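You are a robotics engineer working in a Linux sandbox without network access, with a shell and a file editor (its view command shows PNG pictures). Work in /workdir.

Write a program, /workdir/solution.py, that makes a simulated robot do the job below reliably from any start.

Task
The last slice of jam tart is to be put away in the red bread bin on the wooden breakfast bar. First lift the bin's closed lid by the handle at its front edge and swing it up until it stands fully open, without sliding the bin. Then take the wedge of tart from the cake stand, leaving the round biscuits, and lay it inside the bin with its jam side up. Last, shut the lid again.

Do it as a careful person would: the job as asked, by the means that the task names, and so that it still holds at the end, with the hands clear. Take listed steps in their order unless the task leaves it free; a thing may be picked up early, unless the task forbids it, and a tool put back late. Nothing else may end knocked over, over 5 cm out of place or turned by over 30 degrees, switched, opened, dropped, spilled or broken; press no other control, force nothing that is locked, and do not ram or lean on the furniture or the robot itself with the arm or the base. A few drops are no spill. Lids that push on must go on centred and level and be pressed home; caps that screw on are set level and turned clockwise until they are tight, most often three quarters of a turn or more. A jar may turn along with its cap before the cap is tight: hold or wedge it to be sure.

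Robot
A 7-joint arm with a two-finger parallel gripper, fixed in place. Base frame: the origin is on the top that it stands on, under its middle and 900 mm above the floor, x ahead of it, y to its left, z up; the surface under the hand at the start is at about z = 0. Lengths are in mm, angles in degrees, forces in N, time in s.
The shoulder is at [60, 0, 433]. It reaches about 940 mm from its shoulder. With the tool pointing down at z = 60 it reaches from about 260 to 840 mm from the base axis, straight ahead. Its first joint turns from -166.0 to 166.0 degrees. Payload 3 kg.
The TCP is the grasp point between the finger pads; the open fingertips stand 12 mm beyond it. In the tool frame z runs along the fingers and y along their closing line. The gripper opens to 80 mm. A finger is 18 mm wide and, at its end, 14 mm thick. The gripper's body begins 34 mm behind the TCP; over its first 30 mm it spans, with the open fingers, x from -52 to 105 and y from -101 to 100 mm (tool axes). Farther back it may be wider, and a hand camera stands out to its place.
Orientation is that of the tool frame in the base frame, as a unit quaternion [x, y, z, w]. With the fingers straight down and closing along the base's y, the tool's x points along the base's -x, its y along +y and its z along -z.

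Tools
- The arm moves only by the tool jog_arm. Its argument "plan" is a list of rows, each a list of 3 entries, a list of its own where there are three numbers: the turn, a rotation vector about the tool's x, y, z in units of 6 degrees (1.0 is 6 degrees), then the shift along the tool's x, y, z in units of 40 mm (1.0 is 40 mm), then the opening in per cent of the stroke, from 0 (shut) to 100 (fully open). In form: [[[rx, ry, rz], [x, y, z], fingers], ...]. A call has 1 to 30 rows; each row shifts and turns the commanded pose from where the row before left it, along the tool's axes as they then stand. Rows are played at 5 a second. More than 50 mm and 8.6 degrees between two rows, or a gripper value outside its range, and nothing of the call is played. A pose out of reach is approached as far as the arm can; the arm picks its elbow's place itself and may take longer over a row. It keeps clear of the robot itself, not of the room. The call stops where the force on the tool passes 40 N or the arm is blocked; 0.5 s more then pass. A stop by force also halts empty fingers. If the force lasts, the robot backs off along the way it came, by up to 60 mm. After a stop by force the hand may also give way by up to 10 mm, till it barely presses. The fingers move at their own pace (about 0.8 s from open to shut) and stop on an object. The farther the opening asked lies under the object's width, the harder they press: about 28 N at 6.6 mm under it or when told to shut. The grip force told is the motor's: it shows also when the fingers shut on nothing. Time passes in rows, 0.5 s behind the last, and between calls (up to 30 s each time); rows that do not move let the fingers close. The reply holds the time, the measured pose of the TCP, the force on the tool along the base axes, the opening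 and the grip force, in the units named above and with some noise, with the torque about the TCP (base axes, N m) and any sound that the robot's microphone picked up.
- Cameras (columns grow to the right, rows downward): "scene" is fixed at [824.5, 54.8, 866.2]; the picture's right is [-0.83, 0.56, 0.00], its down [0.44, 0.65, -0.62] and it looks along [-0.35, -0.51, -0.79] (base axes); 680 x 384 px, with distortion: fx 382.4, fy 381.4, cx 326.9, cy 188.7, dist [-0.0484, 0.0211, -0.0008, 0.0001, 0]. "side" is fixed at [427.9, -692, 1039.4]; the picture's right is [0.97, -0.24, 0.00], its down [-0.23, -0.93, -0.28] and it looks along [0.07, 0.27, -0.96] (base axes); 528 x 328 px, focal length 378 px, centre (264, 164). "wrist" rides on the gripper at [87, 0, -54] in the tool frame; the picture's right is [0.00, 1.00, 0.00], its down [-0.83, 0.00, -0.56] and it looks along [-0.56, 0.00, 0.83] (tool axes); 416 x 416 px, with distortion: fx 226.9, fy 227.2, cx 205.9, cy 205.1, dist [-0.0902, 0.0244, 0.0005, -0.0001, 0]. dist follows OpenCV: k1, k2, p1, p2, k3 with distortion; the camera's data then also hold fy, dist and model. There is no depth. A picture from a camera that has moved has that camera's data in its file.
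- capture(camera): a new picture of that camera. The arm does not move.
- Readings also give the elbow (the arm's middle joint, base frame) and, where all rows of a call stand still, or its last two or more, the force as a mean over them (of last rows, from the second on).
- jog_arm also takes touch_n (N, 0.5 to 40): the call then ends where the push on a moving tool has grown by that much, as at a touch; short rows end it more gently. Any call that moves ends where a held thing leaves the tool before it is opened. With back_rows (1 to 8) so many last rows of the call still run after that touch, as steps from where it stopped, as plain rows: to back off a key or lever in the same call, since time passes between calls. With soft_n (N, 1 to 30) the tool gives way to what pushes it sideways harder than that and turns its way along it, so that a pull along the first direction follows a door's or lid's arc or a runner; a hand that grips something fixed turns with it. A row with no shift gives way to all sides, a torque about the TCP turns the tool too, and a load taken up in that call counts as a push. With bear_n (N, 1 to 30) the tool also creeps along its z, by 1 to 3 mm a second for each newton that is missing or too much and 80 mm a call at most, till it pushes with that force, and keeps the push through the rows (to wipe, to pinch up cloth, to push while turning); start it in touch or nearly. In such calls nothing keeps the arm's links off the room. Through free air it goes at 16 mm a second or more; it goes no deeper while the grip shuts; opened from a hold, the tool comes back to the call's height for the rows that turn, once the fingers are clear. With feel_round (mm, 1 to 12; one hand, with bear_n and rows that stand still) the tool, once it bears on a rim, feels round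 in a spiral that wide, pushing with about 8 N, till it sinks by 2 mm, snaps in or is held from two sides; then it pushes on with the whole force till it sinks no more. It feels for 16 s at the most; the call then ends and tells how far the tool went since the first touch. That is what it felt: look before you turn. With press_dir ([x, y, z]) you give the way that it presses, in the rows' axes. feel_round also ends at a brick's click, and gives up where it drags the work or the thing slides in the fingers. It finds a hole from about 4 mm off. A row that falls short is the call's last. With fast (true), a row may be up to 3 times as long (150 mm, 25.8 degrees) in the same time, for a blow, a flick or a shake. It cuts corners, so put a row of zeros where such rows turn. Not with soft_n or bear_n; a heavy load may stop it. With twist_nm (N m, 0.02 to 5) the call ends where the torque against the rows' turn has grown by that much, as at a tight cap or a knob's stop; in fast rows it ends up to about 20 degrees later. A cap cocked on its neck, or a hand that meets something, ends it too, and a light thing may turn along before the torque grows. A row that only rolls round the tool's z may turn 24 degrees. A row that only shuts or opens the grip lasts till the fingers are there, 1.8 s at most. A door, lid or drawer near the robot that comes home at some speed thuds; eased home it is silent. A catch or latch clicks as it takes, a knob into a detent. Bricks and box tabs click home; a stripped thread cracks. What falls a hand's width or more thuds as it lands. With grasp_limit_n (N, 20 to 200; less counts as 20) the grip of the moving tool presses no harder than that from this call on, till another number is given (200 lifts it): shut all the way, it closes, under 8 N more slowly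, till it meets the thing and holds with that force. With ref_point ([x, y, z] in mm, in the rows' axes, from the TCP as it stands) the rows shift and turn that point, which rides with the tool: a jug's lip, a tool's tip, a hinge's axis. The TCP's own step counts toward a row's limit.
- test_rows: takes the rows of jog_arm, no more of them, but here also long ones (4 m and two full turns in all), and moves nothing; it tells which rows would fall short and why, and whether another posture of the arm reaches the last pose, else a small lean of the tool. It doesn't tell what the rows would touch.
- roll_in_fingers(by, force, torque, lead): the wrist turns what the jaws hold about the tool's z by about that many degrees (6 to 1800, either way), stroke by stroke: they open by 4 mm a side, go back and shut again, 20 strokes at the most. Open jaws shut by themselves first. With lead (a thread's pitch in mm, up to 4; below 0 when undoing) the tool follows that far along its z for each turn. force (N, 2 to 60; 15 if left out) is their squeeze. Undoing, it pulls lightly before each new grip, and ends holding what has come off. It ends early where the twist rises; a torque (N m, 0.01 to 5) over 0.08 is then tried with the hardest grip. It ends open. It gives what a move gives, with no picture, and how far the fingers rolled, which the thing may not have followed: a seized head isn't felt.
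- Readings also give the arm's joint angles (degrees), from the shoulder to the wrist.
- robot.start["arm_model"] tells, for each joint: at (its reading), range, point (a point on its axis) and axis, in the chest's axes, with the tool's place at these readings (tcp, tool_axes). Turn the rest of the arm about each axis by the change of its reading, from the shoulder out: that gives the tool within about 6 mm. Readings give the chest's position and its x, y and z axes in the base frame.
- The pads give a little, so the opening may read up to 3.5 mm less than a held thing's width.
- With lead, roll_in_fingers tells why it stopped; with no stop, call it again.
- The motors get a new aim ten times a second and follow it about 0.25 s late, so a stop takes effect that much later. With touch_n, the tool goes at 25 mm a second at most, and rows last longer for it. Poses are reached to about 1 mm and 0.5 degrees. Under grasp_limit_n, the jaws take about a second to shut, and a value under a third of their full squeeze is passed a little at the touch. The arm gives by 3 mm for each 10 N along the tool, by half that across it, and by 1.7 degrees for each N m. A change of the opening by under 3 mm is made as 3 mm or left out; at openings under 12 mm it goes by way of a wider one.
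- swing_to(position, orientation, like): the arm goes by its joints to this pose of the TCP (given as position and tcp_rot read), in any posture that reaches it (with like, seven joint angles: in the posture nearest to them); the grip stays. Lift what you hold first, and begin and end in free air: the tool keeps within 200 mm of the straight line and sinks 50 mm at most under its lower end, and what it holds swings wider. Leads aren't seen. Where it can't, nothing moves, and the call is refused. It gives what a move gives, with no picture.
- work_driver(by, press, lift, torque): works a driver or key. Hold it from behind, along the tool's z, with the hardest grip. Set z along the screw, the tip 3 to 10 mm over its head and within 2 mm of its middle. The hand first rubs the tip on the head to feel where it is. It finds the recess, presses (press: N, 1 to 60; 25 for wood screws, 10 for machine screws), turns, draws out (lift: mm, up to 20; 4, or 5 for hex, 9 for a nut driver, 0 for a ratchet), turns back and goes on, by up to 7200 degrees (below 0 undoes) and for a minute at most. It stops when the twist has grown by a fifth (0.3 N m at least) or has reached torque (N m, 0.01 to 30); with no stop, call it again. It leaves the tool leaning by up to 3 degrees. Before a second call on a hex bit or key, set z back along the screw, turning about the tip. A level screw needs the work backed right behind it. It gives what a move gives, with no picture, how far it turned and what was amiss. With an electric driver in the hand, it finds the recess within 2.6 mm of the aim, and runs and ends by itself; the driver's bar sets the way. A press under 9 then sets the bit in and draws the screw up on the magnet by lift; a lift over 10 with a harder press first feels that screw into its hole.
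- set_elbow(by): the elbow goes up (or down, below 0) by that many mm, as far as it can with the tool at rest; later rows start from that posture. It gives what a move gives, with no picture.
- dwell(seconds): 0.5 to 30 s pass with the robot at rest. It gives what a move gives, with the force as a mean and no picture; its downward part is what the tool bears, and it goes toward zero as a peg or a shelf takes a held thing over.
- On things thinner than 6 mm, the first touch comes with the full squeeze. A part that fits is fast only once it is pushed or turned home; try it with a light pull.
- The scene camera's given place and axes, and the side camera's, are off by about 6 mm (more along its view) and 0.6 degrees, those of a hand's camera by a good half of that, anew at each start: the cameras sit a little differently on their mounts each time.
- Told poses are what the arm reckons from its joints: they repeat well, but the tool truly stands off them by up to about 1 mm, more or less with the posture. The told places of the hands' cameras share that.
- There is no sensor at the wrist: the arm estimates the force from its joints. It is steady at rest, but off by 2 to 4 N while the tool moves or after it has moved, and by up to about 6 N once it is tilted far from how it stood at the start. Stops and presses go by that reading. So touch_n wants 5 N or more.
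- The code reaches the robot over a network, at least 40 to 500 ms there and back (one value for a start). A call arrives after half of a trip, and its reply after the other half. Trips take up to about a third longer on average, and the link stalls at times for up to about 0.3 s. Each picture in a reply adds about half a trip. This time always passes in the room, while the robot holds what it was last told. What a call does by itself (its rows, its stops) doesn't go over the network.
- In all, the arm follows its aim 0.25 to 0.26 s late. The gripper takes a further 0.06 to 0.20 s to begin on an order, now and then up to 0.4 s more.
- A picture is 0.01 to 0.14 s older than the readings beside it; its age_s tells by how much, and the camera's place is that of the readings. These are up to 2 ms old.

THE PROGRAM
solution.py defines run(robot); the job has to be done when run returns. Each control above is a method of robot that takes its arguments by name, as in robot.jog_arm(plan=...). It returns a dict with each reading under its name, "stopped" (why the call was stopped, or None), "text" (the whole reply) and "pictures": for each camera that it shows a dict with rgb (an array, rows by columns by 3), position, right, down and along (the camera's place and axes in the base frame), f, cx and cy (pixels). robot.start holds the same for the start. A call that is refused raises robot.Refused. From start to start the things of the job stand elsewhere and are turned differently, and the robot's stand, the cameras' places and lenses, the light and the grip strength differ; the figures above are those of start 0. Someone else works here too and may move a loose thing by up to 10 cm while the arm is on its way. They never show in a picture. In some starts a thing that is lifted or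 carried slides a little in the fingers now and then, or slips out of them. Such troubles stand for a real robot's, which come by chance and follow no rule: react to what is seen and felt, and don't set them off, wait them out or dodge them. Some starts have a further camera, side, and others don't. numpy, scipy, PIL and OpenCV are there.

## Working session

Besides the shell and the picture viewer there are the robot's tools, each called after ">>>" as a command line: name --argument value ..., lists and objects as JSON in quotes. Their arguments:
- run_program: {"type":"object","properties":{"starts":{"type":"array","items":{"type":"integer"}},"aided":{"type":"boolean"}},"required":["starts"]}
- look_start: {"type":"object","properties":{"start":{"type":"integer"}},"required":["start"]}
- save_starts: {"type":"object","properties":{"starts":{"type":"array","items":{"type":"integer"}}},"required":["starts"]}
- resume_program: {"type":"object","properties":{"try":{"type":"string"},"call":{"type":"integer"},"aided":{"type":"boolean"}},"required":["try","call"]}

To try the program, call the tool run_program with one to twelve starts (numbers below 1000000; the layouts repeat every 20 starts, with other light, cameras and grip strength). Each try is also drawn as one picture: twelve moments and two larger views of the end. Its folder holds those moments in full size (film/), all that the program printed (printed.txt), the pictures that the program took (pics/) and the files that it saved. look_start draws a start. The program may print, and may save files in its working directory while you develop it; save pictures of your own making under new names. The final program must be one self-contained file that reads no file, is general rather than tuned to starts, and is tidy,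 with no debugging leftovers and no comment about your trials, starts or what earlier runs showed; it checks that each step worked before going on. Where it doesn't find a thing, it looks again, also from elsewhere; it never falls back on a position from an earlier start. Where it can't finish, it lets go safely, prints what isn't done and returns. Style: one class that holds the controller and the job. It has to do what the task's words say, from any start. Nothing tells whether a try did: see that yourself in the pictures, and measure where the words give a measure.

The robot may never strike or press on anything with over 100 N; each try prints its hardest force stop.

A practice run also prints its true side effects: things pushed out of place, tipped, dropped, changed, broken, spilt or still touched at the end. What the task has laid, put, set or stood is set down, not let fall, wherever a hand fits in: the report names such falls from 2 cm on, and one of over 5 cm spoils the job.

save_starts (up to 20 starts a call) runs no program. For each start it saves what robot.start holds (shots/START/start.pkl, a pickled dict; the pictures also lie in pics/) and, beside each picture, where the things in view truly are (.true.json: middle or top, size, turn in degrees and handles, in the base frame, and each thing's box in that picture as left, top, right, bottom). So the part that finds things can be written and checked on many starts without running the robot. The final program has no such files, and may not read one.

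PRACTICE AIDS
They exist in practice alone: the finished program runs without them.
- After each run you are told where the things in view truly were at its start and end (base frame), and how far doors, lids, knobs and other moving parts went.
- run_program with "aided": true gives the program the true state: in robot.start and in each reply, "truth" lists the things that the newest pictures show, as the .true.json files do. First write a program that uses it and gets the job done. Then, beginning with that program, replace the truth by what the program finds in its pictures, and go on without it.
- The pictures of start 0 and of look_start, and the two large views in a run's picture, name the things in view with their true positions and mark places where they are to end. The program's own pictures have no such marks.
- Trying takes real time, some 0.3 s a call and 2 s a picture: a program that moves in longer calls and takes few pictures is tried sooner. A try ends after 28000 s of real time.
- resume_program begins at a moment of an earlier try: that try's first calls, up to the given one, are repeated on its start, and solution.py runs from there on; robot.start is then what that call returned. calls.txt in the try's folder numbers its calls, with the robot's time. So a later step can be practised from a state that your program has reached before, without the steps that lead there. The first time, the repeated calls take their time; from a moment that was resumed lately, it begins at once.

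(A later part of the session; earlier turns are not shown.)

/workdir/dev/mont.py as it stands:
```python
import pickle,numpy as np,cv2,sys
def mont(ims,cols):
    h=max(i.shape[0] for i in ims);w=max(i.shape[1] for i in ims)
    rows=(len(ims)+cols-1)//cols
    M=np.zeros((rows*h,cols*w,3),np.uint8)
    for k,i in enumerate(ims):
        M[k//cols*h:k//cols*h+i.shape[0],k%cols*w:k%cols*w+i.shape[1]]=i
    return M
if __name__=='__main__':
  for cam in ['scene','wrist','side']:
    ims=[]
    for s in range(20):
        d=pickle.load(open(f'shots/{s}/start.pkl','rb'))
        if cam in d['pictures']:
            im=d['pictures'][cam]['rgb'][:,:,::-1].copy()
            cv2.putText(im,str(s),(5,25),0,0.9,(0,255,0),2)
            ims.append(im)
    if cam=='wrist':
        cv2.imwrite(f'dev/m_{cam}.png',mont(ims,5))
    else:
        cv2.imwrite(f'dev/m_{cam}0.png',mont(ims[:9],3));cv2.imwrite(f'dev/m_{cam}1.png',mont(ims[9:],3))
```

```bash
cd /workdir && cat src/b_ctl.py src/c_plan.py
```

```text
class TartJob:
    """The robot's controller and the job."""

    def __init__(self, robot):
        self.robot = robot
        self.chain = arm_chain(robot.start["arm_model"], np.array(robot.start["chest position"]))
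        self.note(robot.start)
        self.opening = 80.0
        self.cameras = list(robot.start["pictures"])
        self.camera = np.linalg.inv(self.tool) @ view_of(robot.start["pictures"]["wrist"])["eye"]
        self.mount = np.eye(4)      # from the hand camera's given pose to its true one
        self.pad_views, self.pad_scores = [], 0.0
        self.bin, self.bin_views, self.lid = None, [], 0.0
        self.stand = None
        self.tart = None
        self.ground = BAR_Z

    # ------------------------------------------------------------ moving

    def note(self, reply):
        """Takes in the readings of a reply."""
        self.tool = pose(reply["position"], Rotation.from_quat(reply["tcp_rot"]).as_matrix())
        self.aim = self.tool
        self.q = np.radians(reply["joint angles"])
        self.gap, self.squeeze = reply["finger_gap"], reply["finger_force"]
        self.force = np.array(reply.get("mean force", reply["ft_force"]), float)
        self.stopped = reply.get("stopped")

    def row(self, a, b):
        move = np.linalg.inv(a) @ b
        spin = Rotation.from_matrix(move[:3, :3]).as_rotvec(degrees=True)
        return [(spin / 6).tolist(), (move[:3, 3] / 40).tolist(), float(np.clip(self.opening / 0.8, 0, 100))]

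    def glide(self, goals, step=30.0, spin=6.0, held=False, **how):
        """Moves the tool through the poses by rows of at most `step` and `spin`. False if it was stopped.
        While the hand is `held` by something, the rows go on from the last aim, not from the reading."""
        poses = [self.aim if held else self.tool]
        for goal in goals:
            distance, angle = apart(poses[-1], goal)
            poses += between(poses[-1], goal, int(np.ceil(max(distance / step, angle / spin, 1e-6))))
        for first in range(1, len(poses), 30):
            part = [self.aim if held else self.tool] + poses[first:first + 30]
            self.note(self.robot.jog_arm(plan=[self.row(a, b) for a, b in zip(part, part[1:])], **how))
            if self.stopped:
                return False
            self.aim = part[-1]
        distance, angle = apart(self.tool, poses[-1])
        return distance < 12 and angle < 4

    def remaining(self, goals):
        """The goals that still lie ahead after a stop on the way through them."""
        nearest = int(np.argmin([apart(self.tool, goal)[0] for goal in goals]))
        if nearest + 1 < len(goals):
            nearest += apart(self.tool, goals[nearest + 1])[0] <= apart(goals[nearest], goals[nearest + 1])[0]
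        return goals[nearest:]

    def feel(self, goals, step, touch, held=False):
        """Moves gently through the poses. A touch is tried again; False if the tool then gets no farther."""
        for attempt in range(6):
            before = self.tool
            if self.glide(goals, step=step, held=held, touch_n=touch):
                return True
            if apart(self.tool, goals[-1])[0] < 0.7:
                return True
            if attempt and apart(self.tool, before)[0] < 2.5:
                break
            goals = self.remaining(goals)
        return False

    def fingers(self, opening):
        """Opens or shuts the fingers with the arm at rest."""
        aim, self.opening = self.aim, opening
        self.note(self.robot.jog_arm(plan=[self.row(aim, aim)]))
        if not self.stopped:
            self.aim = aim

    def wait(self, seconds):
        aim = self.aim
        self.note(self.robot.dwell(seconds=seconds))
        self.aim = aim

    def swing(self, goal):
        """Goes by the joints to a posture. False if there is no clear way or the arm didn't get there."""
        marks = self.transit(goal, hollow=self.lid > LID_OPEN - 5)
        if marks is None:
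            return False
        for a, b in zip(marks, marks[1:]):
            for q in np.linspace(a, b, 1 + int(np.ceil(np.abs(b - a).max() / np.radians(50))))[1:]:
                tool = forward(self.chain, q[None])[0][0]
                try:
                    self.note(self.robot.swing_to(position=tool[:3, 3].tolist(), like=np.degrees(q).tolist(),
                                                  orientation=Rotation.from_matrix(tool[:3, :3]).as_quat().tolist()))
                except self.robot.Refused:
                    return False
                if self.stopped:
                    return False
        return True

    def in_reach(self, goals):
        """Asks the robot whether it can take the tool through these poses from where it is."""
        poses = [self.tool] + list(goals)
        reply = self.robot.test_rows(plan=[self.row(a, b) for a, b in zip(poses, poses[1:])])
        return "every row is in reach" in reply["text"]

    def take_up(self, options, hollow=False):
        """Goes to the start of the best option that the arm can follow to its end, and returns its choice."""
        tried = []
        for choice, postures in self.rank(options, hollow):
            if any(np.abs(postures[0] - q).max() < 0.3 for q in tried):
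                continue
            tried.append(postures[0])
            path = forward(self.chain, postures)[0]
            if self.swing(postures[0]) and (len(path) == 1 or self.in_reach(path[1:])):
                return choice
            if len(tried) == 6:
                break
        return None

    # ------------------------------------------------------------ planning

    def room(self, points, hollow):
        """Distance from each point to the nearest thing. Unknown things are under CLUTTER_Z or over LAMP_Z."""
        rooms = [robot_distance(points, self.chain), LAMP_Z - points[..., 2]]
        if self.bin is None:
            rooms.append(points[..., 2] - CLUTTER_Z)
        else:
            at_bin = local(self.bin, points)
            rooms += [bin_distance(at_bin, hollow),
                      points[..., 2] - np.interp(at_bin[..., 0], (340, 560), (self.ground, CLUTTER_Z))]
            if self.stand is not None:
                beyond = np.abs(at_bin[..., 1]) - abs(local(self.bin, self.stand)[1]) - STAND_RADIUS
                rooms.append(points[..., 2] - np.interp(beyond, (0, 80), (self.ground, BAR_CLUTTER_Z)))
        if self.stand is not None:
            rooms.append(stand_distance(points, self.stand, STAND_Z + 22))
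        return np.min(rooms, axis=0)

    def hand_room(self, tools, hollow):
        return (self.room(carried(tools, HAND_BALLS[:, :3]), hollow) - HAND_BALLS[:, 3]).min(-1)

    def posture_cost(self, q, hollow):
        """Cost of each posture for the arm's nearness to things, to itself and to its joints' stops."""
        tool, points, _, links = forward(self.chain, q)
        centres, radii = arm_balls(self.chain, links)
        room = (self.room(centres, hollow) - radii).min(-1)
        to_upper_arm = rod_distance(carried(tool, HAND_BALLS[:, :3]), points[:, :1], points[:, 2:3]).min(-1) - 80
        low, high = np.degrees(self.chain["limits"])
        low[3], high[5] = 28.0, 140.0       # short of the stretched elbow and of the folded wrist
        play = np.minimum(np.degrees(q) - low, high - np.degrees(q)).min(-1)
        return shortfall(np.minimum(room, to_upper_arm), 35.0) + shortfall(play, 20.0)

    def seeds(self, goals):
        """Postures to start the search for each goal from: the present one and five swings of the elbow."""
        wrist = goals[:, :3, 3] - 207 * goals[:, :3, 2] - self.chain["points"][0]
        bearing = np.arctan2(wrist[:, 1], wrist[:, 0])
        seeds = [np.tile(self.q, (len(goals), 1))]
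        for swing in (0, -35, 35, -75, 75):
            q = np.tile(np.radians([swing, 20, -swing, 110, 0, 50, 0]), (len(goals), 1))
            q[:, 0] += bearing
            roll = forward(self.chain, q)[0][:, :3, :3].transpose(0, 2, 1) @ goals[:, :3, :3]
            roll = np.arctan2(roll[:, 1, 0] - roll[:, 0, 1], roll[:, 0, 0] + roll[:, 1, 1])
            middle = self.chain["limits"][:, 6].mean()
            q[:, 6] = middle + np.radians(wrap(np.degrees(roll - middle)))
            seeds.append(np.clip(q, *self.chain["limits"]))
        return np.stack(seeds, 1)

    def rank(self, options, hollow=False, from_here=False):
        """Sorts options, each (choice, cost, tool path), by how well the arm can follow their paths.
        Returns the feasible ones as (choice, postures along the path), best first."""
        if not options:
            return []
        paths = np.array([option[2] for option in options])
        cost = np.array([option[1] for option in options]) + shortfall(self.hand_room(paths, hollow).min(-1), 14.0)
        which = np.argsort(cost)[:400]
        seeds = self.seeds(paths[which, 0])[:, :1 if from_here else None]
        which = np.repeat(which, seeds.shape[1])
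        q, miss = inverse(self.chain, seeds.reshape(-1, 7), paths[which, 0], 20)
        cost = cost[which] + 0.25 * np.abs(q - self.q).sum(-1) + 1000 * (miss > 1)
        postures, worst = q[:, None], self.posture_cost(q, hollow)
        for step in range(1, paths.shape[1]):
            alive = cost + worst < 1000
            which, cost, worst, postures = which[alive], cost[alive], worst[alive], postures[alive]
            if not len(which):
                return []
            q, miss = inverse(self.chain, postures[:, -1], paths[which, step], 4)
            leap = np.clip(np.abs(q - postures[:, -1]).max(-1) - 0.45, 0, None)
            worst = np.maximum(worst, self.posture_cost(q, hollow) + 20 * leap + 1000 * (miss > 1.5))
            postures = np.concatenate([postures, q[:, None]], axis=1)
        cost += worst
        return [(options[which[i]][0], postures[i]) for i in np.argsort(cost) if cost[i] < 1000]

    def lid_options(self, start, end):
        """Ways to hold the handle while the lid goes from one angle to another."""
        options = []
        for hold in itertools.product((1, -1), (44, 49, 54), (48, 56, 68, 82), (0, -12, 12, -24, 24, -36, 36),
                                      (0, -25, 25)):
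            _, slope_shut, slope_open, slant, along = hold
            arc = [self.bin @ handle_grip(hold, lid) for lid in np.linspace(start, end, 7)]
            path = [backed(arc[0], 130), backed(arc[0], 60)] + arc + [backed(arc[-1], 45), backed(arc[-1], 90)]
            cost = (slant / 20) ** 2 + abs(along) / 50 + abs(slope_open - slope_shut) / 60
            options.append((hold, cost, path))
        return options

    def carry_path(self, tart, grip, route):
        """The tool's way with the tart from where it lies to the bin's floor. A route is: how far the
        tart is turned, how deep in the bin it is laid, and how far out and how high it passes the bin's side."""
        spin, depth, out, height = route
        start = local(self.bin, tart[:3, 3])
        lifted = start + 20 * UP
        mouth = np.array([min(out, depth + 50), 0, 56])
        if abs(start[1]) > BIN_INNER_HALF:
            side = np.sign(start[1]) * (BIN_HALF + 25)
            corners = [(out, side, height), (0.75 * out + 30, 0.25 * side, 1.35 * height - 90)]
        else:
            corners = np.linspace((*start[:2], max(lifted[2], 56)), mouth, 3)[:2]
        marks = np.array([start, lifted, *corners, mouth, (depth, 0, HINGE_Z + 14), (depth, 0, HINGE_Z)])
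        counts = (1, 5, 4, 3, 2, 1)
        points = np.vstack([marks[:1]] + [np.linspace(a, b, n + 1)[1:] for a, b, n in zip(marks, marks[1:], counts)])
        shares = np.clip((np.arange(len(points)) - 1) / 10, 0, 1)
        return [flat_pose(*point, yaw_of(tart) + share * spin) @ grip
                for point, share in zip(apply(self.bin, points), shares)]

    def carry_options(self, tart, pinch):
        """Ways to take the tart, pinched at that x, and to lay it in the bin."""
        grips = [(cost, tart_grip(flip, lean, pinch)) for cost, flip, lean in TART_GRIPS]
        options = []
        for heading, depth, (out, height) in itertools.product(
                (0, 30, -30, 60, -60, 120, -120, 150, -150, 180), (45, 65, 85, 105),
                ((245, 120), (195, 160), (145, 195))):
            route = (wrap(yaw_of(self.bin) + heading - yaw_of(tart)), depth, out, height)
            way = np.array(self.carry_path(tart, np.eye(4), route))
            body = carried(way[2:], TART_OUTLINE)
            at_bin = local(self.bin, body)
            room = min(bin_distance(at_bin, True).min(), BIN_RADIUS - 10 - at_bin[-1, :, 0].max())
            if self.stand is not None:
                room = min(room, stand_distance(body, self.stand, STAND_Z + 8).min())
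            cost = shortfall(room, 12.0) + abs(route[0]) / 150 + depth / 25 + height / 50
            for grip_cost, grip in grips if cost < 1000 else ():
                path = list(way @ grip)
                path = [shifted(path[0], 90 * UP)] + path + self.way_out(path)
                options.append(((grip, route), cost + grip_cost, path))
        return options

    @staticmethod
    def way_out(path):
        """The open hand's way back from the end of a carry, over the tart."""
        return [shifted(path[-1], 20 * UP), shifted(path[-4], 10 * UP), shifted(path[-7], 15 * UP)]

    def view_options(self, target, distance, facing=None):
        """Poses from which the hand's camera sees the target above the fingers, best along `facing`."""
        options = []
        for yaw, tilt, reach in itertools.product(range(0, 360, 30), (-20, 0, 15, 30), (1.0, 0.85, 1.2)):
            axes = turn(UP, yaw) @ turn((0, -1, 0), tilt) @ np.diag([-1.0, 1, -1])
            sight = axes @ (-0.34, 0, 0.94)
            tool = pose(target - reach * distance * sight - axes @ self.camera[:3, 3], axes)
            cost = 5 * abs(reach - 1) + 4 * np.linalg.norm(sight - (-UP if facing is None else facing))
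            options.append((tool, cost + shortfall(self.hand_room(tool, False), 80.0), [tool]))
        return options

    def transit(self, goal, hollow):
        """Postures that lead to the goal posture, clear of everything, or None."""
        ends = np.array([self.q, goal])
        vias = [ends]
        for rise in (70, 150, 260):
            tools = forward(self.chain, vias[-1])[0]
            spoke = (tools[:, :3, 3] - self.chain["points"][0]) * (1, 1, 0)
            tools[:, :3, 3] += 0.25 * spoke * (480 / np.linalg.norm(spoke, axis=1, keepdims=True) - 1) * (rise > 70)
            tools[:, 2, 3] = forward(self.chain, ends)[0][:, 2, 3] + rise
            vias.append(inverse(self.chain, vias[-1], tools, 8)[0])
        best, best_cost = None, 1000.0
        for up, down in itertools.product(range(4), repeat=2):
            marks = [via[0] for via in vias[:up + 1]] + [via[1] for via in vias[down::-1]]
            q = np.vstack([np.linspace(a, b, 3 + int(np.abs(b - a).max() / 0.06)) for a, b in zip(marks, marks[1:])])
            tools = forward(self.chain, q)[0]
            tips = self.room(carried(tools, np.array([[0, -47.0, 3], [0, 47, 3]])), hollow).min(-1) - 12
            room = np.minimum(self.hand_room(tools, hollow), tips)
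            off_ends = np.linalg.norm(tools[:, None, :3, 3] - tools[[0, -1], :3, 3], axis=-1).min(-1)
            wanted = np.minimum(max(min(room[0], room[-1]), 1.0) + 0.3 * off_ends, 60.0)
            cost = (shortfall(room, wanted) + self.posture_cost(q, hollow))[1:-1].max() + 0.6 * (up + down)
            if cost < best_cost:
                best, best_cost = marks, cost
        return best
```

```bash
cd /workdir && cat src/d_look.py src/e_job.py src/y_run.py src/z_dev.py
```

```text
    # ------------------------------------------------------------ looking

    def look(self, camera="wrist"):
        """A new view. One from the hand is corrected for the camera's seat and has the fingers masked."""
        view = view_of(self.robot.capture(camera=camera)["pictures"][camera])
        if camera == "wrist":
            if len(self.pad_views) < 9 and self.squeeze < 0.5:
                self.calibrate(dict(lens=view["lens"], light=view["light"], gap=self.gap))
            view["hand"] = view["eye"] @ np.linalg.inv(self.camera)
            view["eye"] = view["eye"] @ self.mount
            mask_hand(view, np.linalg.inv(self.camera @ self.mount), self.gap)
        return view

    def calibrate(self, view):
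        """Works out how the hand's camera sits on its mount from where the finger pads show."""
        seen, (points, directions) = np.linalg.inv(self.camera), pad_edges(view["gap"])
        normals = across(view, seen, points, directions)[1]
        spots = pixels(view, apply(seen, points) - MOUNT_SHIFTS[:, None])
        soft = cv2.GaussianBlur(view["light"], (0, 0), 1.5)
        self.pad_scores += (sample(soft, spots + 3 * normals) - sample(soft, spots - 3 * normals)).mean(axis=1)
        self.pad_views.append(view)
        rough = pose(MOUNT_SHIFTS[self.pad_scores.argmax()])
        values, share = fit_edges(self.pad_views, "light", lambda view, _: pad_edges(view["gap"]),
                                  lambda values, _: np.linalg.inv(self.camera @ rough @ nudge(values)),
                                  np.array([6, 6, 6, 0.4, 0.4, 0.4]), (4, 2, 2))
        if share > 0.5:
            self.mount = rough @ nudge(values)

    def look_from_above(self, target, distance, facing=None):
        """Takes the open hand to where its camera sees the target. False if it can't get there."""
        if self.opening < 80:
            self.fingers(80)
        return self.take_up(self.view_options(target, distance, facing), hollow=self.lid_is(LID_OPEN, 5)) is not None

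    def survey(self, with_stand):
        """Finds the bin roughly, and the stand if asked: with all cameras, from here and then from elsewhere."""
        bin_found, stand_found = False, not with_stand
        for bearing in (None, 0, 50, -50, 100, -100):
            if bearing is not None and not self.look_from_above(turn(UP, bearing) @ (600, 0, STAND_Z), 520):
                continue
            views = [self.look(camera) for camera in self.cameras]
            if not bin_found:
                share, frame = max((spot_bin(view, self.lid) for view in views), key=lambda find: find[0])
                if share > 0.6:
                    self.bin, self.bin_views, bin_found = frame, [], True
            if not stand_found:
                share, middle = max((spot_stand(view, (150, 0), 950) for view in views), key=lambda find: find[0])
                if share > 0.25:
                    self.stand, stand_found = middle, True
            if bin_found and stand_found:
                return
        raise RuntimeError("the cake stand was not found" if bin_found else "the bread bin was not found")

    def see_bin(self, view):
        """Refines the bin's pose and the lid's angle by a view from the hand. False if it isn't as expected."""
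        def fit(views, guess):
            return fit_model(views, "red", [view["model"] for view in views], 8, guess,
                             (15, 15, 0.3, 0.03, 0.03, 4), (16, 8, 4, 2))

        view["model"] = bin_model(self.lid)
        frame, share = fit([view], self.bin)
        lid = lid_angle(view, frame, self.lid)
        if lid is None:
            return False
        if self.lid_is(lid, 3):
            lid = self.lid
        else:
            view["model"] = bin_model(lid)
            frame, share = fit([view], self.bin)
        if share < 0.5:
            return False
        unmoved = apart(frame, self.bin)[0] < 8
        self.bin_views = self.bin_views[-3:] * bool(unmoved) + [view]
        self.bin, self.lid = upright(fit(self.bin_views, frame)[0], 0), lid
        return True

    def study_bin(self):
        """Measures the bin and its lid from above, searching anew if need be. Returns the view."""
        for distance in (420, 500, 360):
            self.look_from_above(apply(self.bin, (70, 0, 130)), distance, -self.bin[:3, :3] @ (0.55, 0, 0.83))
            view = self.look()
            if self.see_bin(view):
                return view
            self.survey(with_stand=False)
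        raise RuntimeError("the bread bin could not be measured")

    def lid_is(self, angle, within):
        return abs(self.lid - angle) <= within

    def support(self, place):
        """The height of what lies under a place: the stand's plate, the bin's floor or the bar."""
        x, y, _ = local(self.bin, place)
        if np.linalg.norm(place[:2] - self.stand[:2]) < STAND_RADIUS - 10 and place[2] > STAND_Z - 30:
            return STAND_Z
        return HINGE_Z if BIN_BACK < x < LID_RADIUS and abs(y) < BIN_INNER_HALF else BAR_Z

    def see_tart(self, view):
        """Finds the tart, lying jam up, where it was or anywhere else in the view. False if it doesn't show."""
        def fit(guess):
            frame, share = fit_tart(view, guess, (8, 8, 0.5, 0.1, 0.1, 8))
            return share, upright(frame, guess[2, 3])

        share, frame = (0.0, None) if self.tart is None else fit(self.tart)
        if share < 0.6:
            finds = [(share, frame)]
            for level in (STAND_Z, BAR_Z):
                for guess in tart_guesses(view, level, 260):
                    spot = pixels(view, local(view["eye"], apply(guess, TART_TOP * UP)))
                    floor = self.support(guess[:3, 3])
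                    for z in (floor, 0.0) if floor == BAR_Z else (floor,):
                        finds.append(fit(flat_pose(*on_level(view, spot, z + TART_TOP)[:2], z, yaw_of(guess))))
            share, frame = max(finds, key=lambda find: find[0])
        if share > 0.45:
            self.tart = frame
        return share > 0.45

    def find_tart(self):
        """Looks for the tart where it was last seen, then on the stand, in the bin and around them."""
        into_bin = -self.bin[:3, :3] @ (0.6, 0, 0.8)
        side = np.sign(local(self.bin, self.stand)[1])
        places = [(self.stand, None)] + [(apply(self.bin, place), into_bin) for place in (
            (90, 0, HINGE_Z), (230, side * 200, BAR_Z), (240, side * 420, BAR_Z), (200, -side * 150, BAR_Z))]
        if self.tart is not None:
            places.insert(0, (self.tart[:3, 3], None if self.tart[2, 3] == STAND_Z else into_bin))
        for distance in (320, 230):
            for place, facing in places:
                if self.look_from_above(place, distance, facing):
                    view = self.look()
                    share, middle = spot_stand(view, self.stand, 120)
                    if share > 0.4:
                        self.stand = middle
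                    if self.see_tart(view):
                        return
        raise RuntimeError("the tart is nowhere to be seen with its jam side up")

    def see_held(self, held):
        """The tart's pose in the tool frame, near `held` or tipped about the pads. None if it is gone."""
        view = self.look()
        finds = [fit_tart(view, view["hand"] @ pose((0, 0, 0), turn((0, 1, 0), tip)) @ held, (3, 2, 3, 1, 6, 2))
                 for tip in (0, -12, 12, -24, 24)]
        frame, share = max(finds, key=lambda find: find[1])
        return np.linalg.inv(view["hand"]) @ frame if share > 0.4 else None

    def tart_is_inside(self):
        """Whether the tart lies on the bin's floor, clear of the lid's way."""
        x, y, _ = local(self.bin, apply(self.tart, TART_OUTLINE)).T
        return self.tart[2, 3] == HINGE_Z and x.max() < LID_RADIUS - 10 and np.abs(y).max() < BIN_INNER_HALF

    # ------------------------------------------------------------ the lid

    def grasp_handle(self, hold):
        """Goes in from the stand-off, aiming anew by each picture, and shuts the fingers on the handle."""
        planned = self.bin @ handle_grip(hold, self.lid)
        self.opening = HANDLE_OPENING
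        for back in (55, 0):
            if not self.see_bin(self.look()):
                return False
            grip = self.bin @ handle_grip(hold, self.lid)
            if apart(grip, planned)[0] > 25:
                return False
            if not (self.glide([backed(grip, back)]) if back else self.feel([grip], 5, 12)):
                return False
        self.wait(0.5)
        self.fingers(0)
        self.wait(0.5)
        return self.has_handle()

    def has_handle(self):
        return 5 < self.gap < 13 and self.squeeze > 8

    def note_lid(self, hold):
        """Takes the lid's angle from where the fingers hold its handle."""
        x, _, z = local(self.bin, apply(self.tool, local(handle_grip(hold, 0), handle_point(0, hold[-1]))))
        self.lid = float(np.clip(np.degrees(np.arctan2(z - HINGE_Z, x)) - HANDLE_ANGLE, 0, LID_OPEN))

    def swing_lid(self, hold, end):
        """Leads the held lid round its hinge, slowly at the last, and eases it against its stop."""
        def grips(angles):
            return [self.bin @ handle_grip(hold, angle) for angle in angles]

        way = np.sign(end - self.lid)
        for short, slow in ((50, False), (30, False), (10, False), (2, True)):
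            if way * (end - self.lid) > short + 1:
                goals = grips(np.linspace(self.lid, end - way * short, 9)[1:])
                arrived = self.feel(goals, 2.5, 10, held=True) if slow else self.glide(goals, held=True)
                self.note_lid(hold)
                if not arrived or not self.has_handle():
                    return
        for _ in range(4):
            before = self.tool
            self.glide(grips([end + 1.5 * way]), step=0.6, held=True, touch_n=6)
            self.note_lid(hold)
            if apart(self.tool, before)[0] < 1 or not self.has_handle():
                return

    def move_lid(self, end):
        """Takes the lid by its handle to the angle `end`. False if it doesn't get there."""
        for _ in range(3):
            hold = self.take_up(self.lid_options(self.lid, end))
            if hold is not None:
                stand_off = self.tool
                try:
                    if self.grasp_handle(hold):
                        self.swing_lid(hold, end)
                        stand_off = backed(self.tool, 90)
                finally:
                    self.fingers(HANDLE_OPENING)
                    self.glide(between(self.tool, stand_off, 4)[:1], step=8)
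                    self.glide([stand_off])
            if hold is None or not self.see_bin(self.look()):
                self.study_bin()
            if self.lid_is(end, 1.5):
                return True
            if end == 0 and self.lid_is(5, 4):
                break
        return False

    # ------------------------------------------------------------ the tart

    def reach_tart(self, grip):
        """Lowers the open fingers round the tart, aiming anew by each picture. False if it isn't there."""
        planned = self.tart
        for height in (50, 23, 0):
            if not self.see_tart(self.look()) or np.any(np.greater(apart(self.tart, planned), (15, 12))):
                return False
            goal = shifted(self.tart @ grip, height * UP)
            if not (self.glide([goal], step=12) if height else self.feel([goal], 3, 9)):
                return False
        return True

    def pinch_tart(self, width):
        """Shuts the fingers a little under the tart's width and lets them settle. False if nothing is held."""
        for deeper in (0, 1, 2):
            self.fingers(width - SQUASH - deeper)
            forces = []
            while len(forces) < 5 or (max(forces[-3:]) > 3.5 and len(forces) < 16):
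                self.wait(0.5)
                forces.append(self.squeeze)
            if np.mean(forces[-3:]) > 0.7:
                return True
            self.fingers(self.opening + 3.3)
        return False

    def move_held(self, goals, step):
        """Carries the tart through the poses, going on after a stop unless it meets something."""
        for _ in range(4):
            if self.glide(goals, step=step, spin=3):
                return True
            if "force" in (self.stopped or "force") or "block" in self.stopped:
                break
            goals = self.remaining(goals)
        return False

    def carry_tart(self, path):
        """Lifts the tart and, if it hangs level, carries it along the path. Returns by how much the pinch
        should move along the tart for another try, or None once it rests on the bin's floor."""
        taken = np.linalg.inv(path[0]) @ self.tart
        self.move_held(path[1:2], 4)
        held = self.see_held(taken)
        tips = None if held is None else apply(self.tool @ held, TART_OUTLINE)[:, 2]
        if held is None or tips.min() < self.tart[2, 3] + 11:
            self.move_held(path[:1], 4)
            return 0.0 if held is None else 3.0 * np.sign(tips[0] - tips[2])
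        for first, last in ((2, 7), (7, 11), (11, 16)):
            sag = max(0.0, apply(self.tool @ taken, TART_OUTLINE)[:, 2].min()
                      - apply(self.tool @ held, TART_OUTLINE)[:, 2].min())
            if not self.move_held([shifted(goal, min(sag, 15) * UP) for goal in path[first:last]], 12):
                self.move_held(self.remaining(path[::-1]), 8)
                return 0.0
            self.tart = upright(self.tool @ held, self.support(self.tool[:3, 3]))
            held = self.see_held(held)
            if held is None:
                return 0.0
        self.move_held(path[-1:], 2.5)
        self.tart = upright(self.tool @ held, HINGE_Z)
        return None

    def put_tart(self):
        """Takes the tart from where it lies and lays it in the bin."""
        pinch = BALANCE
        for _ in range(6):
            self.find_tart()
            self.ground = min(BAR_Z, self.tart[2, 3])
            choice = self.take_up(self.carry_options(self.tart, pinch), hollow=True)
            if choice is None:
                continue
            grip, route = choice
            wide = self.opening = tart_width(pinch) + 8
            shift = 0.0
            try:
                if self.reach_tart(grip):
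                    taken = np.linalg.inv(self.tart) @ self.tool
                    if self.pinch_tart(tart_width(pinch + taken[0, 3] - grip[0, 3])):
                        path = self.carry_path(self.tart, taken, route)
                        shift = self.carry_tart(path)
            finally:
                self.fingers(wide + 2)
            if shift is None:
                self.glide(self.way_out(path), step=12)
                if not self.see_tart(self.look()):
                    self.find_tart()
                if self.tart_is_inside():
                    return
            else:
                pinch = np.clip(pinch + shift, BALANCE - 6, BALANCE + 4)
                self.glide([shifted(self.tool, 30 * UP)], step=10)
        raise RuntimeError("the tart could not be carried over")

    # ------------------------------------------------------------ the whole job

    def run(self):
        steps = ["open the lid", "lay the tart in the bin", "shut the lid"]
        done = 0
        try:
            self.survey(with_stand=True)
            self.study_bin()
            for _ in range(2):
                done = 0
                if not self.move_lid(LID_OPEN):
                    raise RuntimeError("the lid does not stand fully open")
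                done = 1
                self.put_tart()
                done = 2
                shut = self.move_lid(0.0)
                self.tart = None
                view = self.study_bin()
                if shut and self.lid_is(0, 1.5) and not self.see_tart(view):
                    print("Done: the tart lies in the bin and the lid is shut.")
                    return
            raise RuntimeError("the lid is not shut over the tart")
        except (RuntimeError, self.robot.Refused) as trouble:
            print(f"Not done: {', '.join(steps[done:])} ({trouble}).")


def run(robot):
    TartJob(robot).run()


import pickle, time, traceback
np.set_printoptions(precision=1, suppress=True, linewidth=200)
SK = flat_pose(0, 1.55, 0, -1.9)
class Dev(TartJob):
    truth = {}
    shots = []
    clock = 0
    def note(self, reply):
        super().note(reply); self.text = reply.get('text', ''); self.clock = reply.get('clock', 0)
        for t in reply.get('truth', []): self.truth[t['name']] = t
        if self.stopped: self.say('   stop:', self.stopped[:50], 'F', self.force)
        if 'sound' in self.text.lower() or 'heard' in self.text.lower(): self.say('   text:', self.text[-160:])
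    def say(self, *a):
        with open('log.txt', 'a') as f: print(f'{self.clock:.0f}', *a, file=f)
    def look(self, camera='wrist'):
        cap = self.robot.capture; keep = {}
        r = cap(camera=camera)
        for t in r.get('truth', []): self.truth[t['name']] = t
        class R:
            def capture(s, camera): return r
        robot, self.robot = self.robot, R()
        try: view = super().look(camera)
        finally: self.robot = robot
        self.shots.append(dict(what=camera, by=traceback.extract_stack()[-2].name, pic=r['pictures'][camera], tool=self.tool, gap=self.gap, squeeze=self.squeeze, camera=self.camera, mount=self.mount, bin=self.bin, tart=self.tart, lid=self.lid, stand=self.stand, clock=self.clock,
                               truth={k: v for k, v in self.truth.items() if k.startswith(('bread', 'jam', 'cake'))}))
        return view
    def tb(self):
        if 'bread bin' not in self.truth: return None
        piv = self.truth['bread bin lid']['pivot']; return flat_pose(piv[0], piv[1], 0, self.truth['bread bin']['yaw'] - 90)
    def tt(self):
        t = self.truth.get('jam tart slice'); return t and flat_pose(*t['centre'][:2], t['foot_top_z'][0], t['yaw']) @ SK
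    def err(self, F, T):
        if T is None or F is None: return ''
        d = np.linalg.inv(T) @ F; return np.array([*d[:3, 3], yaw_of(d)])
    def see_bin(self, view):
        old = self.bin; ok = super().see_bin(view)
        self.say(f'#{len(self.shots)-1} bin', ok, 'lid', round(self.lid, 1), 'd', self.err(self.bin, old)[[0, 1, 3]], 'err', self.err(self.bin, self.tb()), self.truth.get('bread bin lid', {}).get('now', '')); return ok
    def see_tart(self, view):
        old = self.tart; ok = super().see_tart(view)
        self.say(f'#{len(self.shots)-1} tart', ok, *(('sh', round(fit_tart(view, self.tart, (2, 2, .5, .1, .1, 2))[1], 2), 'd', self.err(self.tart, old), 'err', self.err(self.tart, self.tt())) if ok else ())); return ok
    def see_held(self, held):
        now = super().see_held(held)
        d = None if now is None else np.linalg.inv(held) @ now
        self.say(f'#{len(self.shots)-1} held', 'LOST' if d is None else (d[:3, 3], Rotation.from_matrix(d[:3, :3]).as_rotvec(degrees=True)), f'{self.gap}/{self.squeeze}', 'tilt', self.truth.get('jam tart slice', {}).get('tilt', '')); return now
    def take_up(self, options, hollow=False):
        c = super().take_up(options, hollow)
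        if c is None: self.say('NO OPTION', traceback.extract_stack()[-2].name)
        elif isinstance(c, tuple) and len(c) == 5: self.say('hold', c)
        elif isinstance(c, tuple): self.say('grip', -np.sign(c[0][0, 0]), round(np.degrees(np.arcsin(c[0][0, 2]))), np.round(c[1]))
        return c
    def note_lid(self, hold):
        super().note_lid(hold); self.say(' lid', round(self.lid, 1), 'F', self.force, f'{self.gap}/{self.squeeze}')
    def pinch_tart(self, width):
        self.trace = []; ok = super().pinch_tart(width)
        T = self.tt(); self.say('pinch', ok, 'W', round(width, 1), 'asked', round(self.opening, 1), 'hand', '' if T is None else local(T, self.tool[:3, 3]), ' '.join(self.trace)); self.trace = None; return ok
    trace = None
    def wait(self, seconds):
        super().wait(seconds)
        if self.trace is not None: self.trace.append(f'{self.gap}/{self.squeeze}')
    def fingers(self, opening):
        super().fingers(opening)
        if self.trace is not None: self.trace.append(f'[{opening:.1f}] {self.gap}/{self.squeeze}')
    def swing(self, goal):
        ok = super().swing(goal); d = np.degrees(self.q - goal)
        if not ok or abs(d).max() > 8: self.say('swing', ok, d, self.stopped)
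        return ok
    def in_reach(self, goals):
        ok = super().in_reach(goals)
        if not ok: self.say('not in reach')
        return ok

def run(robot):
    job = Dev.__new__(Dev); job.__init__(robot)
    try: job.run()
    finally:
        job.say('mount', job.mount[:3, 3], Rotation.from_matrix(job.mount[:3, :3]).as_rotvec(degrees=True))
        pickle.dump(job.shots, open('shots.pkl', 'wb'))
```

```bash
cd /workdir && cat dev/lib.py dev/summ.py; for s in 3 5 7; do echo == $s; grep -v ' bin \| lid ' runs/019_start$s/log.txt | cut -c1-220; done; ls runs/019_start3
```

```text
import sys,pickle,glob,time
sys.path.insert(0,'/workdir/dev')
from mont import mont
from scipy import ndimage
from scipy.spatial import ConvexHull
FAINT_EDGE=0.02
exec(open('/workdir/src/a_head.py').read())
exec(open('/workdir/src/a2_see.py').read())
np.set_printoptions(precision=2,suppress=True,linewidth=200)
def shots(run):
    S=pickle.load(open(f'/workdir/runs/{run}/shots.pkl','rb')); return S if S[0]['what']=='start' else [dict(what='start')]+S
def bgr(pic):
    v=np.array([[pic["f"], 0, pic["cx"]], [0, pic.get("fy", pic["f"]), pic["cy"]], [0, 0, 1]])
    return cv2.undistort(np.ascontiguousarray(pic['rgb'][...,::-1]),v,np.array(pic.get('dist',[0]*5),float))
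def tartpose(s):
    t=s['truth']['jam tart slice']; return flat_pose(*t['centre'][:2],t['foot_top_z'][0],t['yaw'])
def binpose(s):
    piv=s['truth']['bread bin lid']['pivot']; return flat_pose(piv[0],piv[1],0,s['truth']['bread bin']['yaw']-90)
def dots(im,spots,k=1,col=(0,255,0),r=1):
    for p in spots:
        if np.all(np.abs(p)<5000): cv2.circle(im,tuple(int(round(v*16)) for v in (p+0.5)*k-0.5),16*r,col,-1,cv2.LINE_AA,4)
    return im
RUNS=['015_start11']+[f'016_start{i}' for i in (2,6,8,12,16,18)]

def calib(S,idx,spread=(6,6,6,.4,.4,.4)):
    v0=view_of(S[0]['pics']['wrist']) if 'pics' in S[0] else None
    E=np.linalg.inv(S[0]['tool'])@v0['eye'] if v0 else pickle.load(open('/workdir/dev/mounts.pkl','rb'))[0]
    V=[dict(v0,gap=S[0]['gap'])] if v0 else []
    V+=[dict(view_of(S[i]['pic']),gap=S[i]['gap']) for i in idx]; sc=0; seen=np.linalg.inv(E)
    for v in V:
        P,D=pad_edges(v['gap']); _,n=across(v,seen,P,D); soft=cv2.GaussianBlur(v['light'],(0,0),1.5); q=pixels(v,apply(seen,P)-MOUNT_SHIFTS[:,None])
        sc=sc+(sample(soft,q+3*n)-sample(soft,q-3*n)).mean(1)
    C=pose(MOUNT_SHIFTS[sc.argmax()])
    val,share=fit_edges(V,'light',lambda v,s:pad_edges(v['gap']),lambda x,v:np.linalg.inv(E@C@nudge(x)),np.array(spread),(4,2,2))
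    return E,C@nudge(val),share
def wview(s,E,mount):
    v=view_of(s['pic']); v['gap']=s['gap']; v['pic']=s['pic']; v['tool']=v['eye']@np.linalg.inv(E); v['eye']=v['eye']@mount
    mask_hand(v,np.linalg.inv(E@mount),s['gap']); return v
SK=flat_pose(0,1.55,0,-1.9)
def err(F,T): d=np.linalg.inv(T)@F; return np.array([*d[:3,3],yaw_of(d)])
import sys,glob,re
for d in sorted(glob.glob(f'/workdir/runs/{sys.argv[1]}_*'),key=lambda d:int(d.split('start')[1])):
    L=open(d+'/log.txt').read().splitlines(); print('==',d.split('/')[-1],open(d+'/printed.txt').read().strip()[:100] if 'Done:' not in open(d+'/printed.txt').read() else '')
    import numpy as np
    F=[np.linalg.norm([float(x) for x in re.search(r'F \[(.*?)\]',l).group(1).split()]) for l in L if '  lid ' in l]
    print('  maxF',round(max(F or [0]),1),'bin#',sum(' bin True' in l for l in L),[re.search(r'err (\[.*?\])',l).group(1) for l in L if ' bin True' in l and 'err [' in l][2:3],*[l.split(' ',1)[1] for l in L if ' hold ' in l or ' grip ' in l])
    for l in L:
        t=l.split(' ',1)[1]; show=any(k in t for k in ('pinch','NO OPT','swing','not in','bin False','LOST','text:'))
        if 'stop:' in t and 'changed' not in t and 'row 1: the held' not in t: show=True
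        if 'tart False' in t and l is not L[-2]: show=True
        if 'tart True' in t:
            m=re.search(r' d \[(.*?)\]',t); sh=float(t.split('sh ')[1].split()[0])
            if sh<0.6 or (m and max(abs(float(x)) for x in m.group(1).split())>3.5): show=True
        if ' held (' in t:
            v=[float(x) for a in re.findall(r'\[(.*?)\]',t) for x in a.split(',')]
            if max(map(abs,v))>2.6: show=True; t=t.replace('array','')
        if show: print('  ',l.split(' ')[0],t[:190])
== 3
10 hold (1, 54, 56, 12, 0)
34    stop: stopped in row 19: the force on the tool changed b F [-0.4 -2.5 -3.1]
36    stop: stopped in row 7: the force on the tool changed by F [ 0.8 -1.3 -3.7]
46 #7 tart True sh 0.65 d  err [-0.3  0.9  0.   1.1]
49 grip -1.0 -12 [-90.  85. 245. 120.]
49 #8 tart True sh 0.75 d [-2.1  0.1  0.  -0.5] err [-2.4  0.9  0.   0.6]
51 #9 tart True sh 0.5 d [-25.4 -18.4   0.    0.3] err [-3.3 -0.2  0.   0.9]
59 #10 tart True sh 0.65 d [ 2.1  0.2  0.  -1.2] err [-1.2  0.1  0.  -0.3]
63 grip -1.0 -12 [-89.  85. 245. 120.]
63 #11 tart True sh 0.71 d [-1.3  0.7  0.   0.7] err [-2.5  0.8  0.   0.4]
65 #12 tart True sh 0.7 d [-0.4 -0.7  0.   0.4] err [-2.9  0.1  0.   0.9]
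66 #13 tart True sh 0.58 d [-2.1  0.3  0.  -1.1] err [-5.1  0.4  0.  -0.2]
85 pinch True W 41.8 asked 38.0 hand [-0.1  0.2 15.9] [39.0] 39.1/0.2 39.2/0.6 39.1/0.7 39.1/0.3 39.1/0.5 39.1/0.7 [42.3] 42.1/0.0 [38.0] 38.4/1.4 38.4/0.9 38.4/1.0 38.4/0.6 38.4/0.7 38.4/0.9
86    stop: stopped in row 6: the held thing left the tool; th F [ 0.3  0.9 -0.3]
87 #14 held LOST 38.1/0.0 tilt 0
95 #15 tart True sh 0.61 d [6.2 1.1 0.  0.6] err [-1.9  0.5  2.   0.4]
98 grip -1.0 -12 [-89.  85. 245. 120.]
98 #16 tart False
105 #17 tart True sh 0.54 d [ 3.6 -0.6  0.  -0.1] err [ 1.8 -0.1  2.   0.3]
109 grip -1.0 -12 [-89.  85. 245. 120.]
109 #18 tart False
115 #19 tart True sh 0.56 d [0.8 0.9 0.  0.2] err [2.6 0.8 2.  0.6]
119 grip -1.0 -12 [-89.  85. 245. 120.]
119 #20 tart False
126 #21 tart True sh 0.55 d [-0.4 -0.3  0.   0.1] err [2.2 0.5 2.  0.6]
129 grip -1.0 -12 [-90.  85. 245. 120.]
129 #22 tart False
133 mount [-1.6  1.3 -3.6] [-0.  -0.1  0.2]
== 5
10 hold (1, 49, 48, 0, 0)
35    stop: stopped in row 20: the force on the tool changed b F [-0.2  2.   0.9]
36    stop: stopped in row 3: the force on the tool changed by F [-0.2  1.9  0.9]
47 #7 tart True sh 0.87 d  err [-1.6  0.7  0.  -0.4]
50 grip -1.0 -12 [-100.   85.  245.  120.]
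50 #8 tart True sh 0.83 d [-1.4  0.2  0.   0.2] err [-3.   1.   0.  -0.3]
52 #9 tart True sh 0.64 d [-19.2 -23.    0.   -0.4] err [-2.7  0.2  0.   0.3]
59 #10 tart True sh 0.83 d [ 0.6 -0.4  0.   0.1] err [-2.1 -0.3  0.   0.4]
63 grip -1.0 -12 [-99.  85. 245. 120.]
63 #11 tart True sh 0.73 d [-0.9  1.   0.  -0.3] err [-3.   0.7  0.   0.1]
65 #12 tart True sh 0.72 d [ 0.2 -0.3  0.  -0.2] err [-2.8  0.4  0.  -0.1]
66 #13 tart True sh 0.6 d [-2.  -0.3  0.  -0.5] err [-4.8  0.1  0.  -0.6]
70    stop: stopped in row 1: the held thing left the tool; th F [-1.9 -1.7  1.5]
84 pinch True W 41.5 asked 37.7 hand [-0.8  1.2 15.1] [38.7] 32.2/12.3 38.7/0.5 38.7/0.7 38.7/0.4 38.7/0.0 38.7/1.1 [42.0] 41.7/0.1 [37.7] 38.0/1.3 38.0/0.9 38.0/1.2 38.0/1.3 38.0/1.1 38.0/1.0
86    stop: stopped in row 6: the held thing left the tool; th F [-1.8 -1.5 -1. ]
87 #14 held LOST 37.7/0.1 tilt 0
96 #15 tart True sh 0.66 d [ 1.1 -8.4  0.   1.6] err [-2.  -0.6  4.   1. ]
100 grip -1.0 -12 [-100.   85.  245.  120.]
100 #16 tart True sh 0.56 d [1.7 0.3 0.  1.4] err [-0.4 -0.3  4.   2.4]
102 #17 tart True sh 0.68 d [-0.8  0.5  0.  -2. ] err [-1.2  0.1  4.   0.4]
104 #18 tart True sh 0.64 d [ 0.3  0.   0.  -0.3] err [-0.9  0.2  4.   0.1]
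108    stop: stopped in row 1: the held thing left the tool; th F [-1.2 -1.5  0.6]
113 pinch True W 41.3 asked 38.5 hand [ 3.4  0.8 19.2] [38.5] 38.7/0.1 34.3/19.9 38.7/1.2 38.6/1.2 38.6/0.5 38.6/0.5
115 #19 held (array([-8.7, -0. , -6.3]), array([-0.4, -0.3,  0.2])) 38.6/0.7 tilt 0
122 #20 held (array([ 2. , -0.6,  0.1]), array([0. , 1. , 1.1])) 38.6/0.6 tilt 0
126 #21 held (array([ 1.3, -0.1,  0.2]), array([-0.6, -0.4,  0.5])) 38.6/0.8 tilt 0
130 #22 held (array([-0.4, -0. , -0.3]), array([-2.1, -0.8,  0. ])) 38.6/0.7 tilt 0
138 #23 tart True sh 0.61 d [15.9  3.5  0.  -1.2] err [9.6 2.2 4.  0.6]
143 hold (1, 49, 48, 0, 0)
166    stop: stopped in row 15: the force on the tool changed b F [-1.3 -2.3  1.2]
167    stop: stopped in row 5: the force on the tool changed by F [-0.8 -2.5  0.6]
178 #27 tart False
178 mount [ 3.8 -0.4  2.4] [-0.   0.2  0.5]
== 7
11 hold (1, 54, 56, 0, 0)
35    stop: stopped in row 21: the force on the tool changed b F [-0.3  1.1 -1.8]
37    stop: stopped in row 4: the force on the tool changed by F [-0.1 -0.1 -2.5]
44 #7 tart True sh 0.81 d  err [ 0.  -1.5  0.   0.1]
49 grip -1.0 -12 [-100.   85.  245.  120.]
49 #8 tart True sh 0.81 d [-2.1  1.   0.  -0.2] err [-2.1 -0.5  0.  -0.1]
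51 #9 tart True sh 0.8 d [-0.6 -0.4  0.  -0.1] err [-2.6 -0.8  0.  -0.2]
53 #10 tart True sh 0.66 d [-3.   0.2  0.   0.2] err [-5.6 -0.6  0.  -0. ]
71 pinch True W 41.9 asked 38.1 hand [-2.1  0.4 14. ] [39.1] 39.0/0.8 39.0/0.8 39.0/1.1 39.0/0.5 39.0/0.1 39.0/0.7 [42.4] 42.0/0.0 [38.1] 38.1/0.9 38.1/0.6 38.1/0.9 38.1/0.2 38.1/0.9 38.1/1.0
72    stop: stopped in row 1: the held thing left the tool; th F [-1.4  0.4 -0.4]
74 #11 held LOST 37.8/0.1 tilt 0
82 #12 tart True sh 0.71 d [ 5.4 -5.8  0.   0.5] err [-1.4  0.2  2.   0.5]
85 grip -1.0 -12 [-100.   85.  245.  120.]
85 #13 tart True sh 0.54 d [ 0.3  0.3  0.  -0.9] err [-1.1  0.5  2.  -0.4]
88 #14 tart True sh 0.65 d [ 2.2 -0.3  0.   0.2] err [ 1.1  0.2  2.  -0.2]
90 #15 tart True sh 0.6 d [ 0.8 -0.3  0.  -0.2] err [ 1.9 -0.   2.  -0.4]
99 pinch True W 41.1 asked 38.3 hand [ 6.2 -1.2 16.6] [38.3] 39.0/3.4 38.7/2.5 38.7/2.5 38.7/2.5 38.7/2.6 38.7/2.4
101 #16 held LOST 38.7/2.5 tilt 0
108 #17 tart True sh 0.64 d [0.  0.6 0.  1.3] err [ 2.5 -0.3  2.   0.9]
112 grip -1.0 -12 [-101.   85.  245.  120.]
112 #18 tart True sh 0.49 d [-2.4  0.4  0.  -0.8] err [0.1 0.1 2.  0. ]
114 #19 tart True sh 0.64 d [ 2.1 -0.4  0.   0. ] err [ 2.2 -0.3  2.   0. ]
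116 #20 tart True sh 0.61 d [ 0.6  0.1  0.  -0.3] err [ 2.7 -0.2  2.  -0.3]
126 pinch True W 41.3 asked 38.5 hand [ 5.9 -2.1 17.7] [38.5] 39.0/4.8 38.4/2.3 38.4/2.5 38.4/2.6 38.4/2.8 38.4/2.8
126    stop: stopped in row 1: the held thing left the tool; th F [ 0.   0.3 -1.7]
128 #21 held LOST 38.4/2.7 tilt 0
135 #22 tart True sh 0.61 d [0.1 0.9 0.  1.6] err [2.1 0.1 2.  0.3]
138 grip -1.0 -12 [-101.   85.  245.  120.]
138 #23 tart True sh 0.5 d [-2.8  0.6  0.  -0.8] err [-0.7  0.7  2.  -0.5]
141 #24 tart True sh 0.55 d [-0.4 -0.5  0.  -0.4] err [-1.1  0.2  2.  -0.9]
143 #25 tart True sh 0.6 d [ 2.9 -0.2  0.   0.2] err [ 1.7 -0.   2.  -0.7]
153 pinch True W 41.4 asked 38.6 hand [ 5.8 -1.  16.5] [38.6] 39.3/3.3 39.0/2.3 39.0/2.4 39.0/1.9 39.0/2.3 39.0/1.5
154 #26 held LOST 39.0/2.5 tilt 0
162 #27 tart True sh 0.66 d [1.1 1.2 0.  1.3] err [ 2.6 -0.2  2.   0.6]
165 grip -1.0 -12 [-102.   85.  245.  120.]
165 #28 tart True sh 0.52 d [-2.8  0.8  0.  -0.7] err [-0.3  0.6  2.  -0.1]
167 #29 tart True sh 0.55 d [ 1.8 -0.5  0.   0.1] err [ 1.5  0.   2.  -0. ]
169 #30 tart True sh 0.53 d [ 0.1  0.1  0.  -0.4] err [ 1.5  0.2  2.  -0.4]
174    stop: stopped in row 1: the held thing left the tool; th F [ 0.  -0.9 -0.2]
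180 pinch True W 41.5 asked 38.7 hand [ 5.  -1.4 16.9] [38.7] 39.3/1.7 39.3/1.7 39.3/1.8 39.3/1.6 39.3/1.8 39.3/1.7
182 #31 held LOST 39.3/1.9 tilt 0
189 #32 tart True sh 0.63 d [1.4 1.1 0.  1.2] err [ 2.8 -0.2  2.  -0.2]
192 grip -1.0 -12 [-102.   85.  245.  120.]
192 #33 tart True sh 0.51 d [-2.5  0.4  0.  -0.6] err [ 0.2  0.3  2.  -0.8]
195 #34 tart True sh 0.57 d [ 1.7 -0.6  0.   0. ] err [ 1.9 -0.3  2.  -0.8]
197 #35 tart True sh 0.6 d [-1.   0.1  0.  -0.4] err [ 0.9 -0.2  2.  -1.2]
206 pinch True W 41.8 asked 39.0 hand [ 4.2 -1.1 16.9] [39.0] 39.6/2.3 39.6/1.3 39.6/1.2 39.6/1.6 39.6/1.8 39.6/0.9
208 #36 held LOST 39.6/1.8 tilt 0
212 mount [ 2.4 -1.8  8.9] [-0.1  0.2  0.1]
calls.txt
film
film.png
log.txt
pics
printed.txt
shots.pkl
solution.py
```

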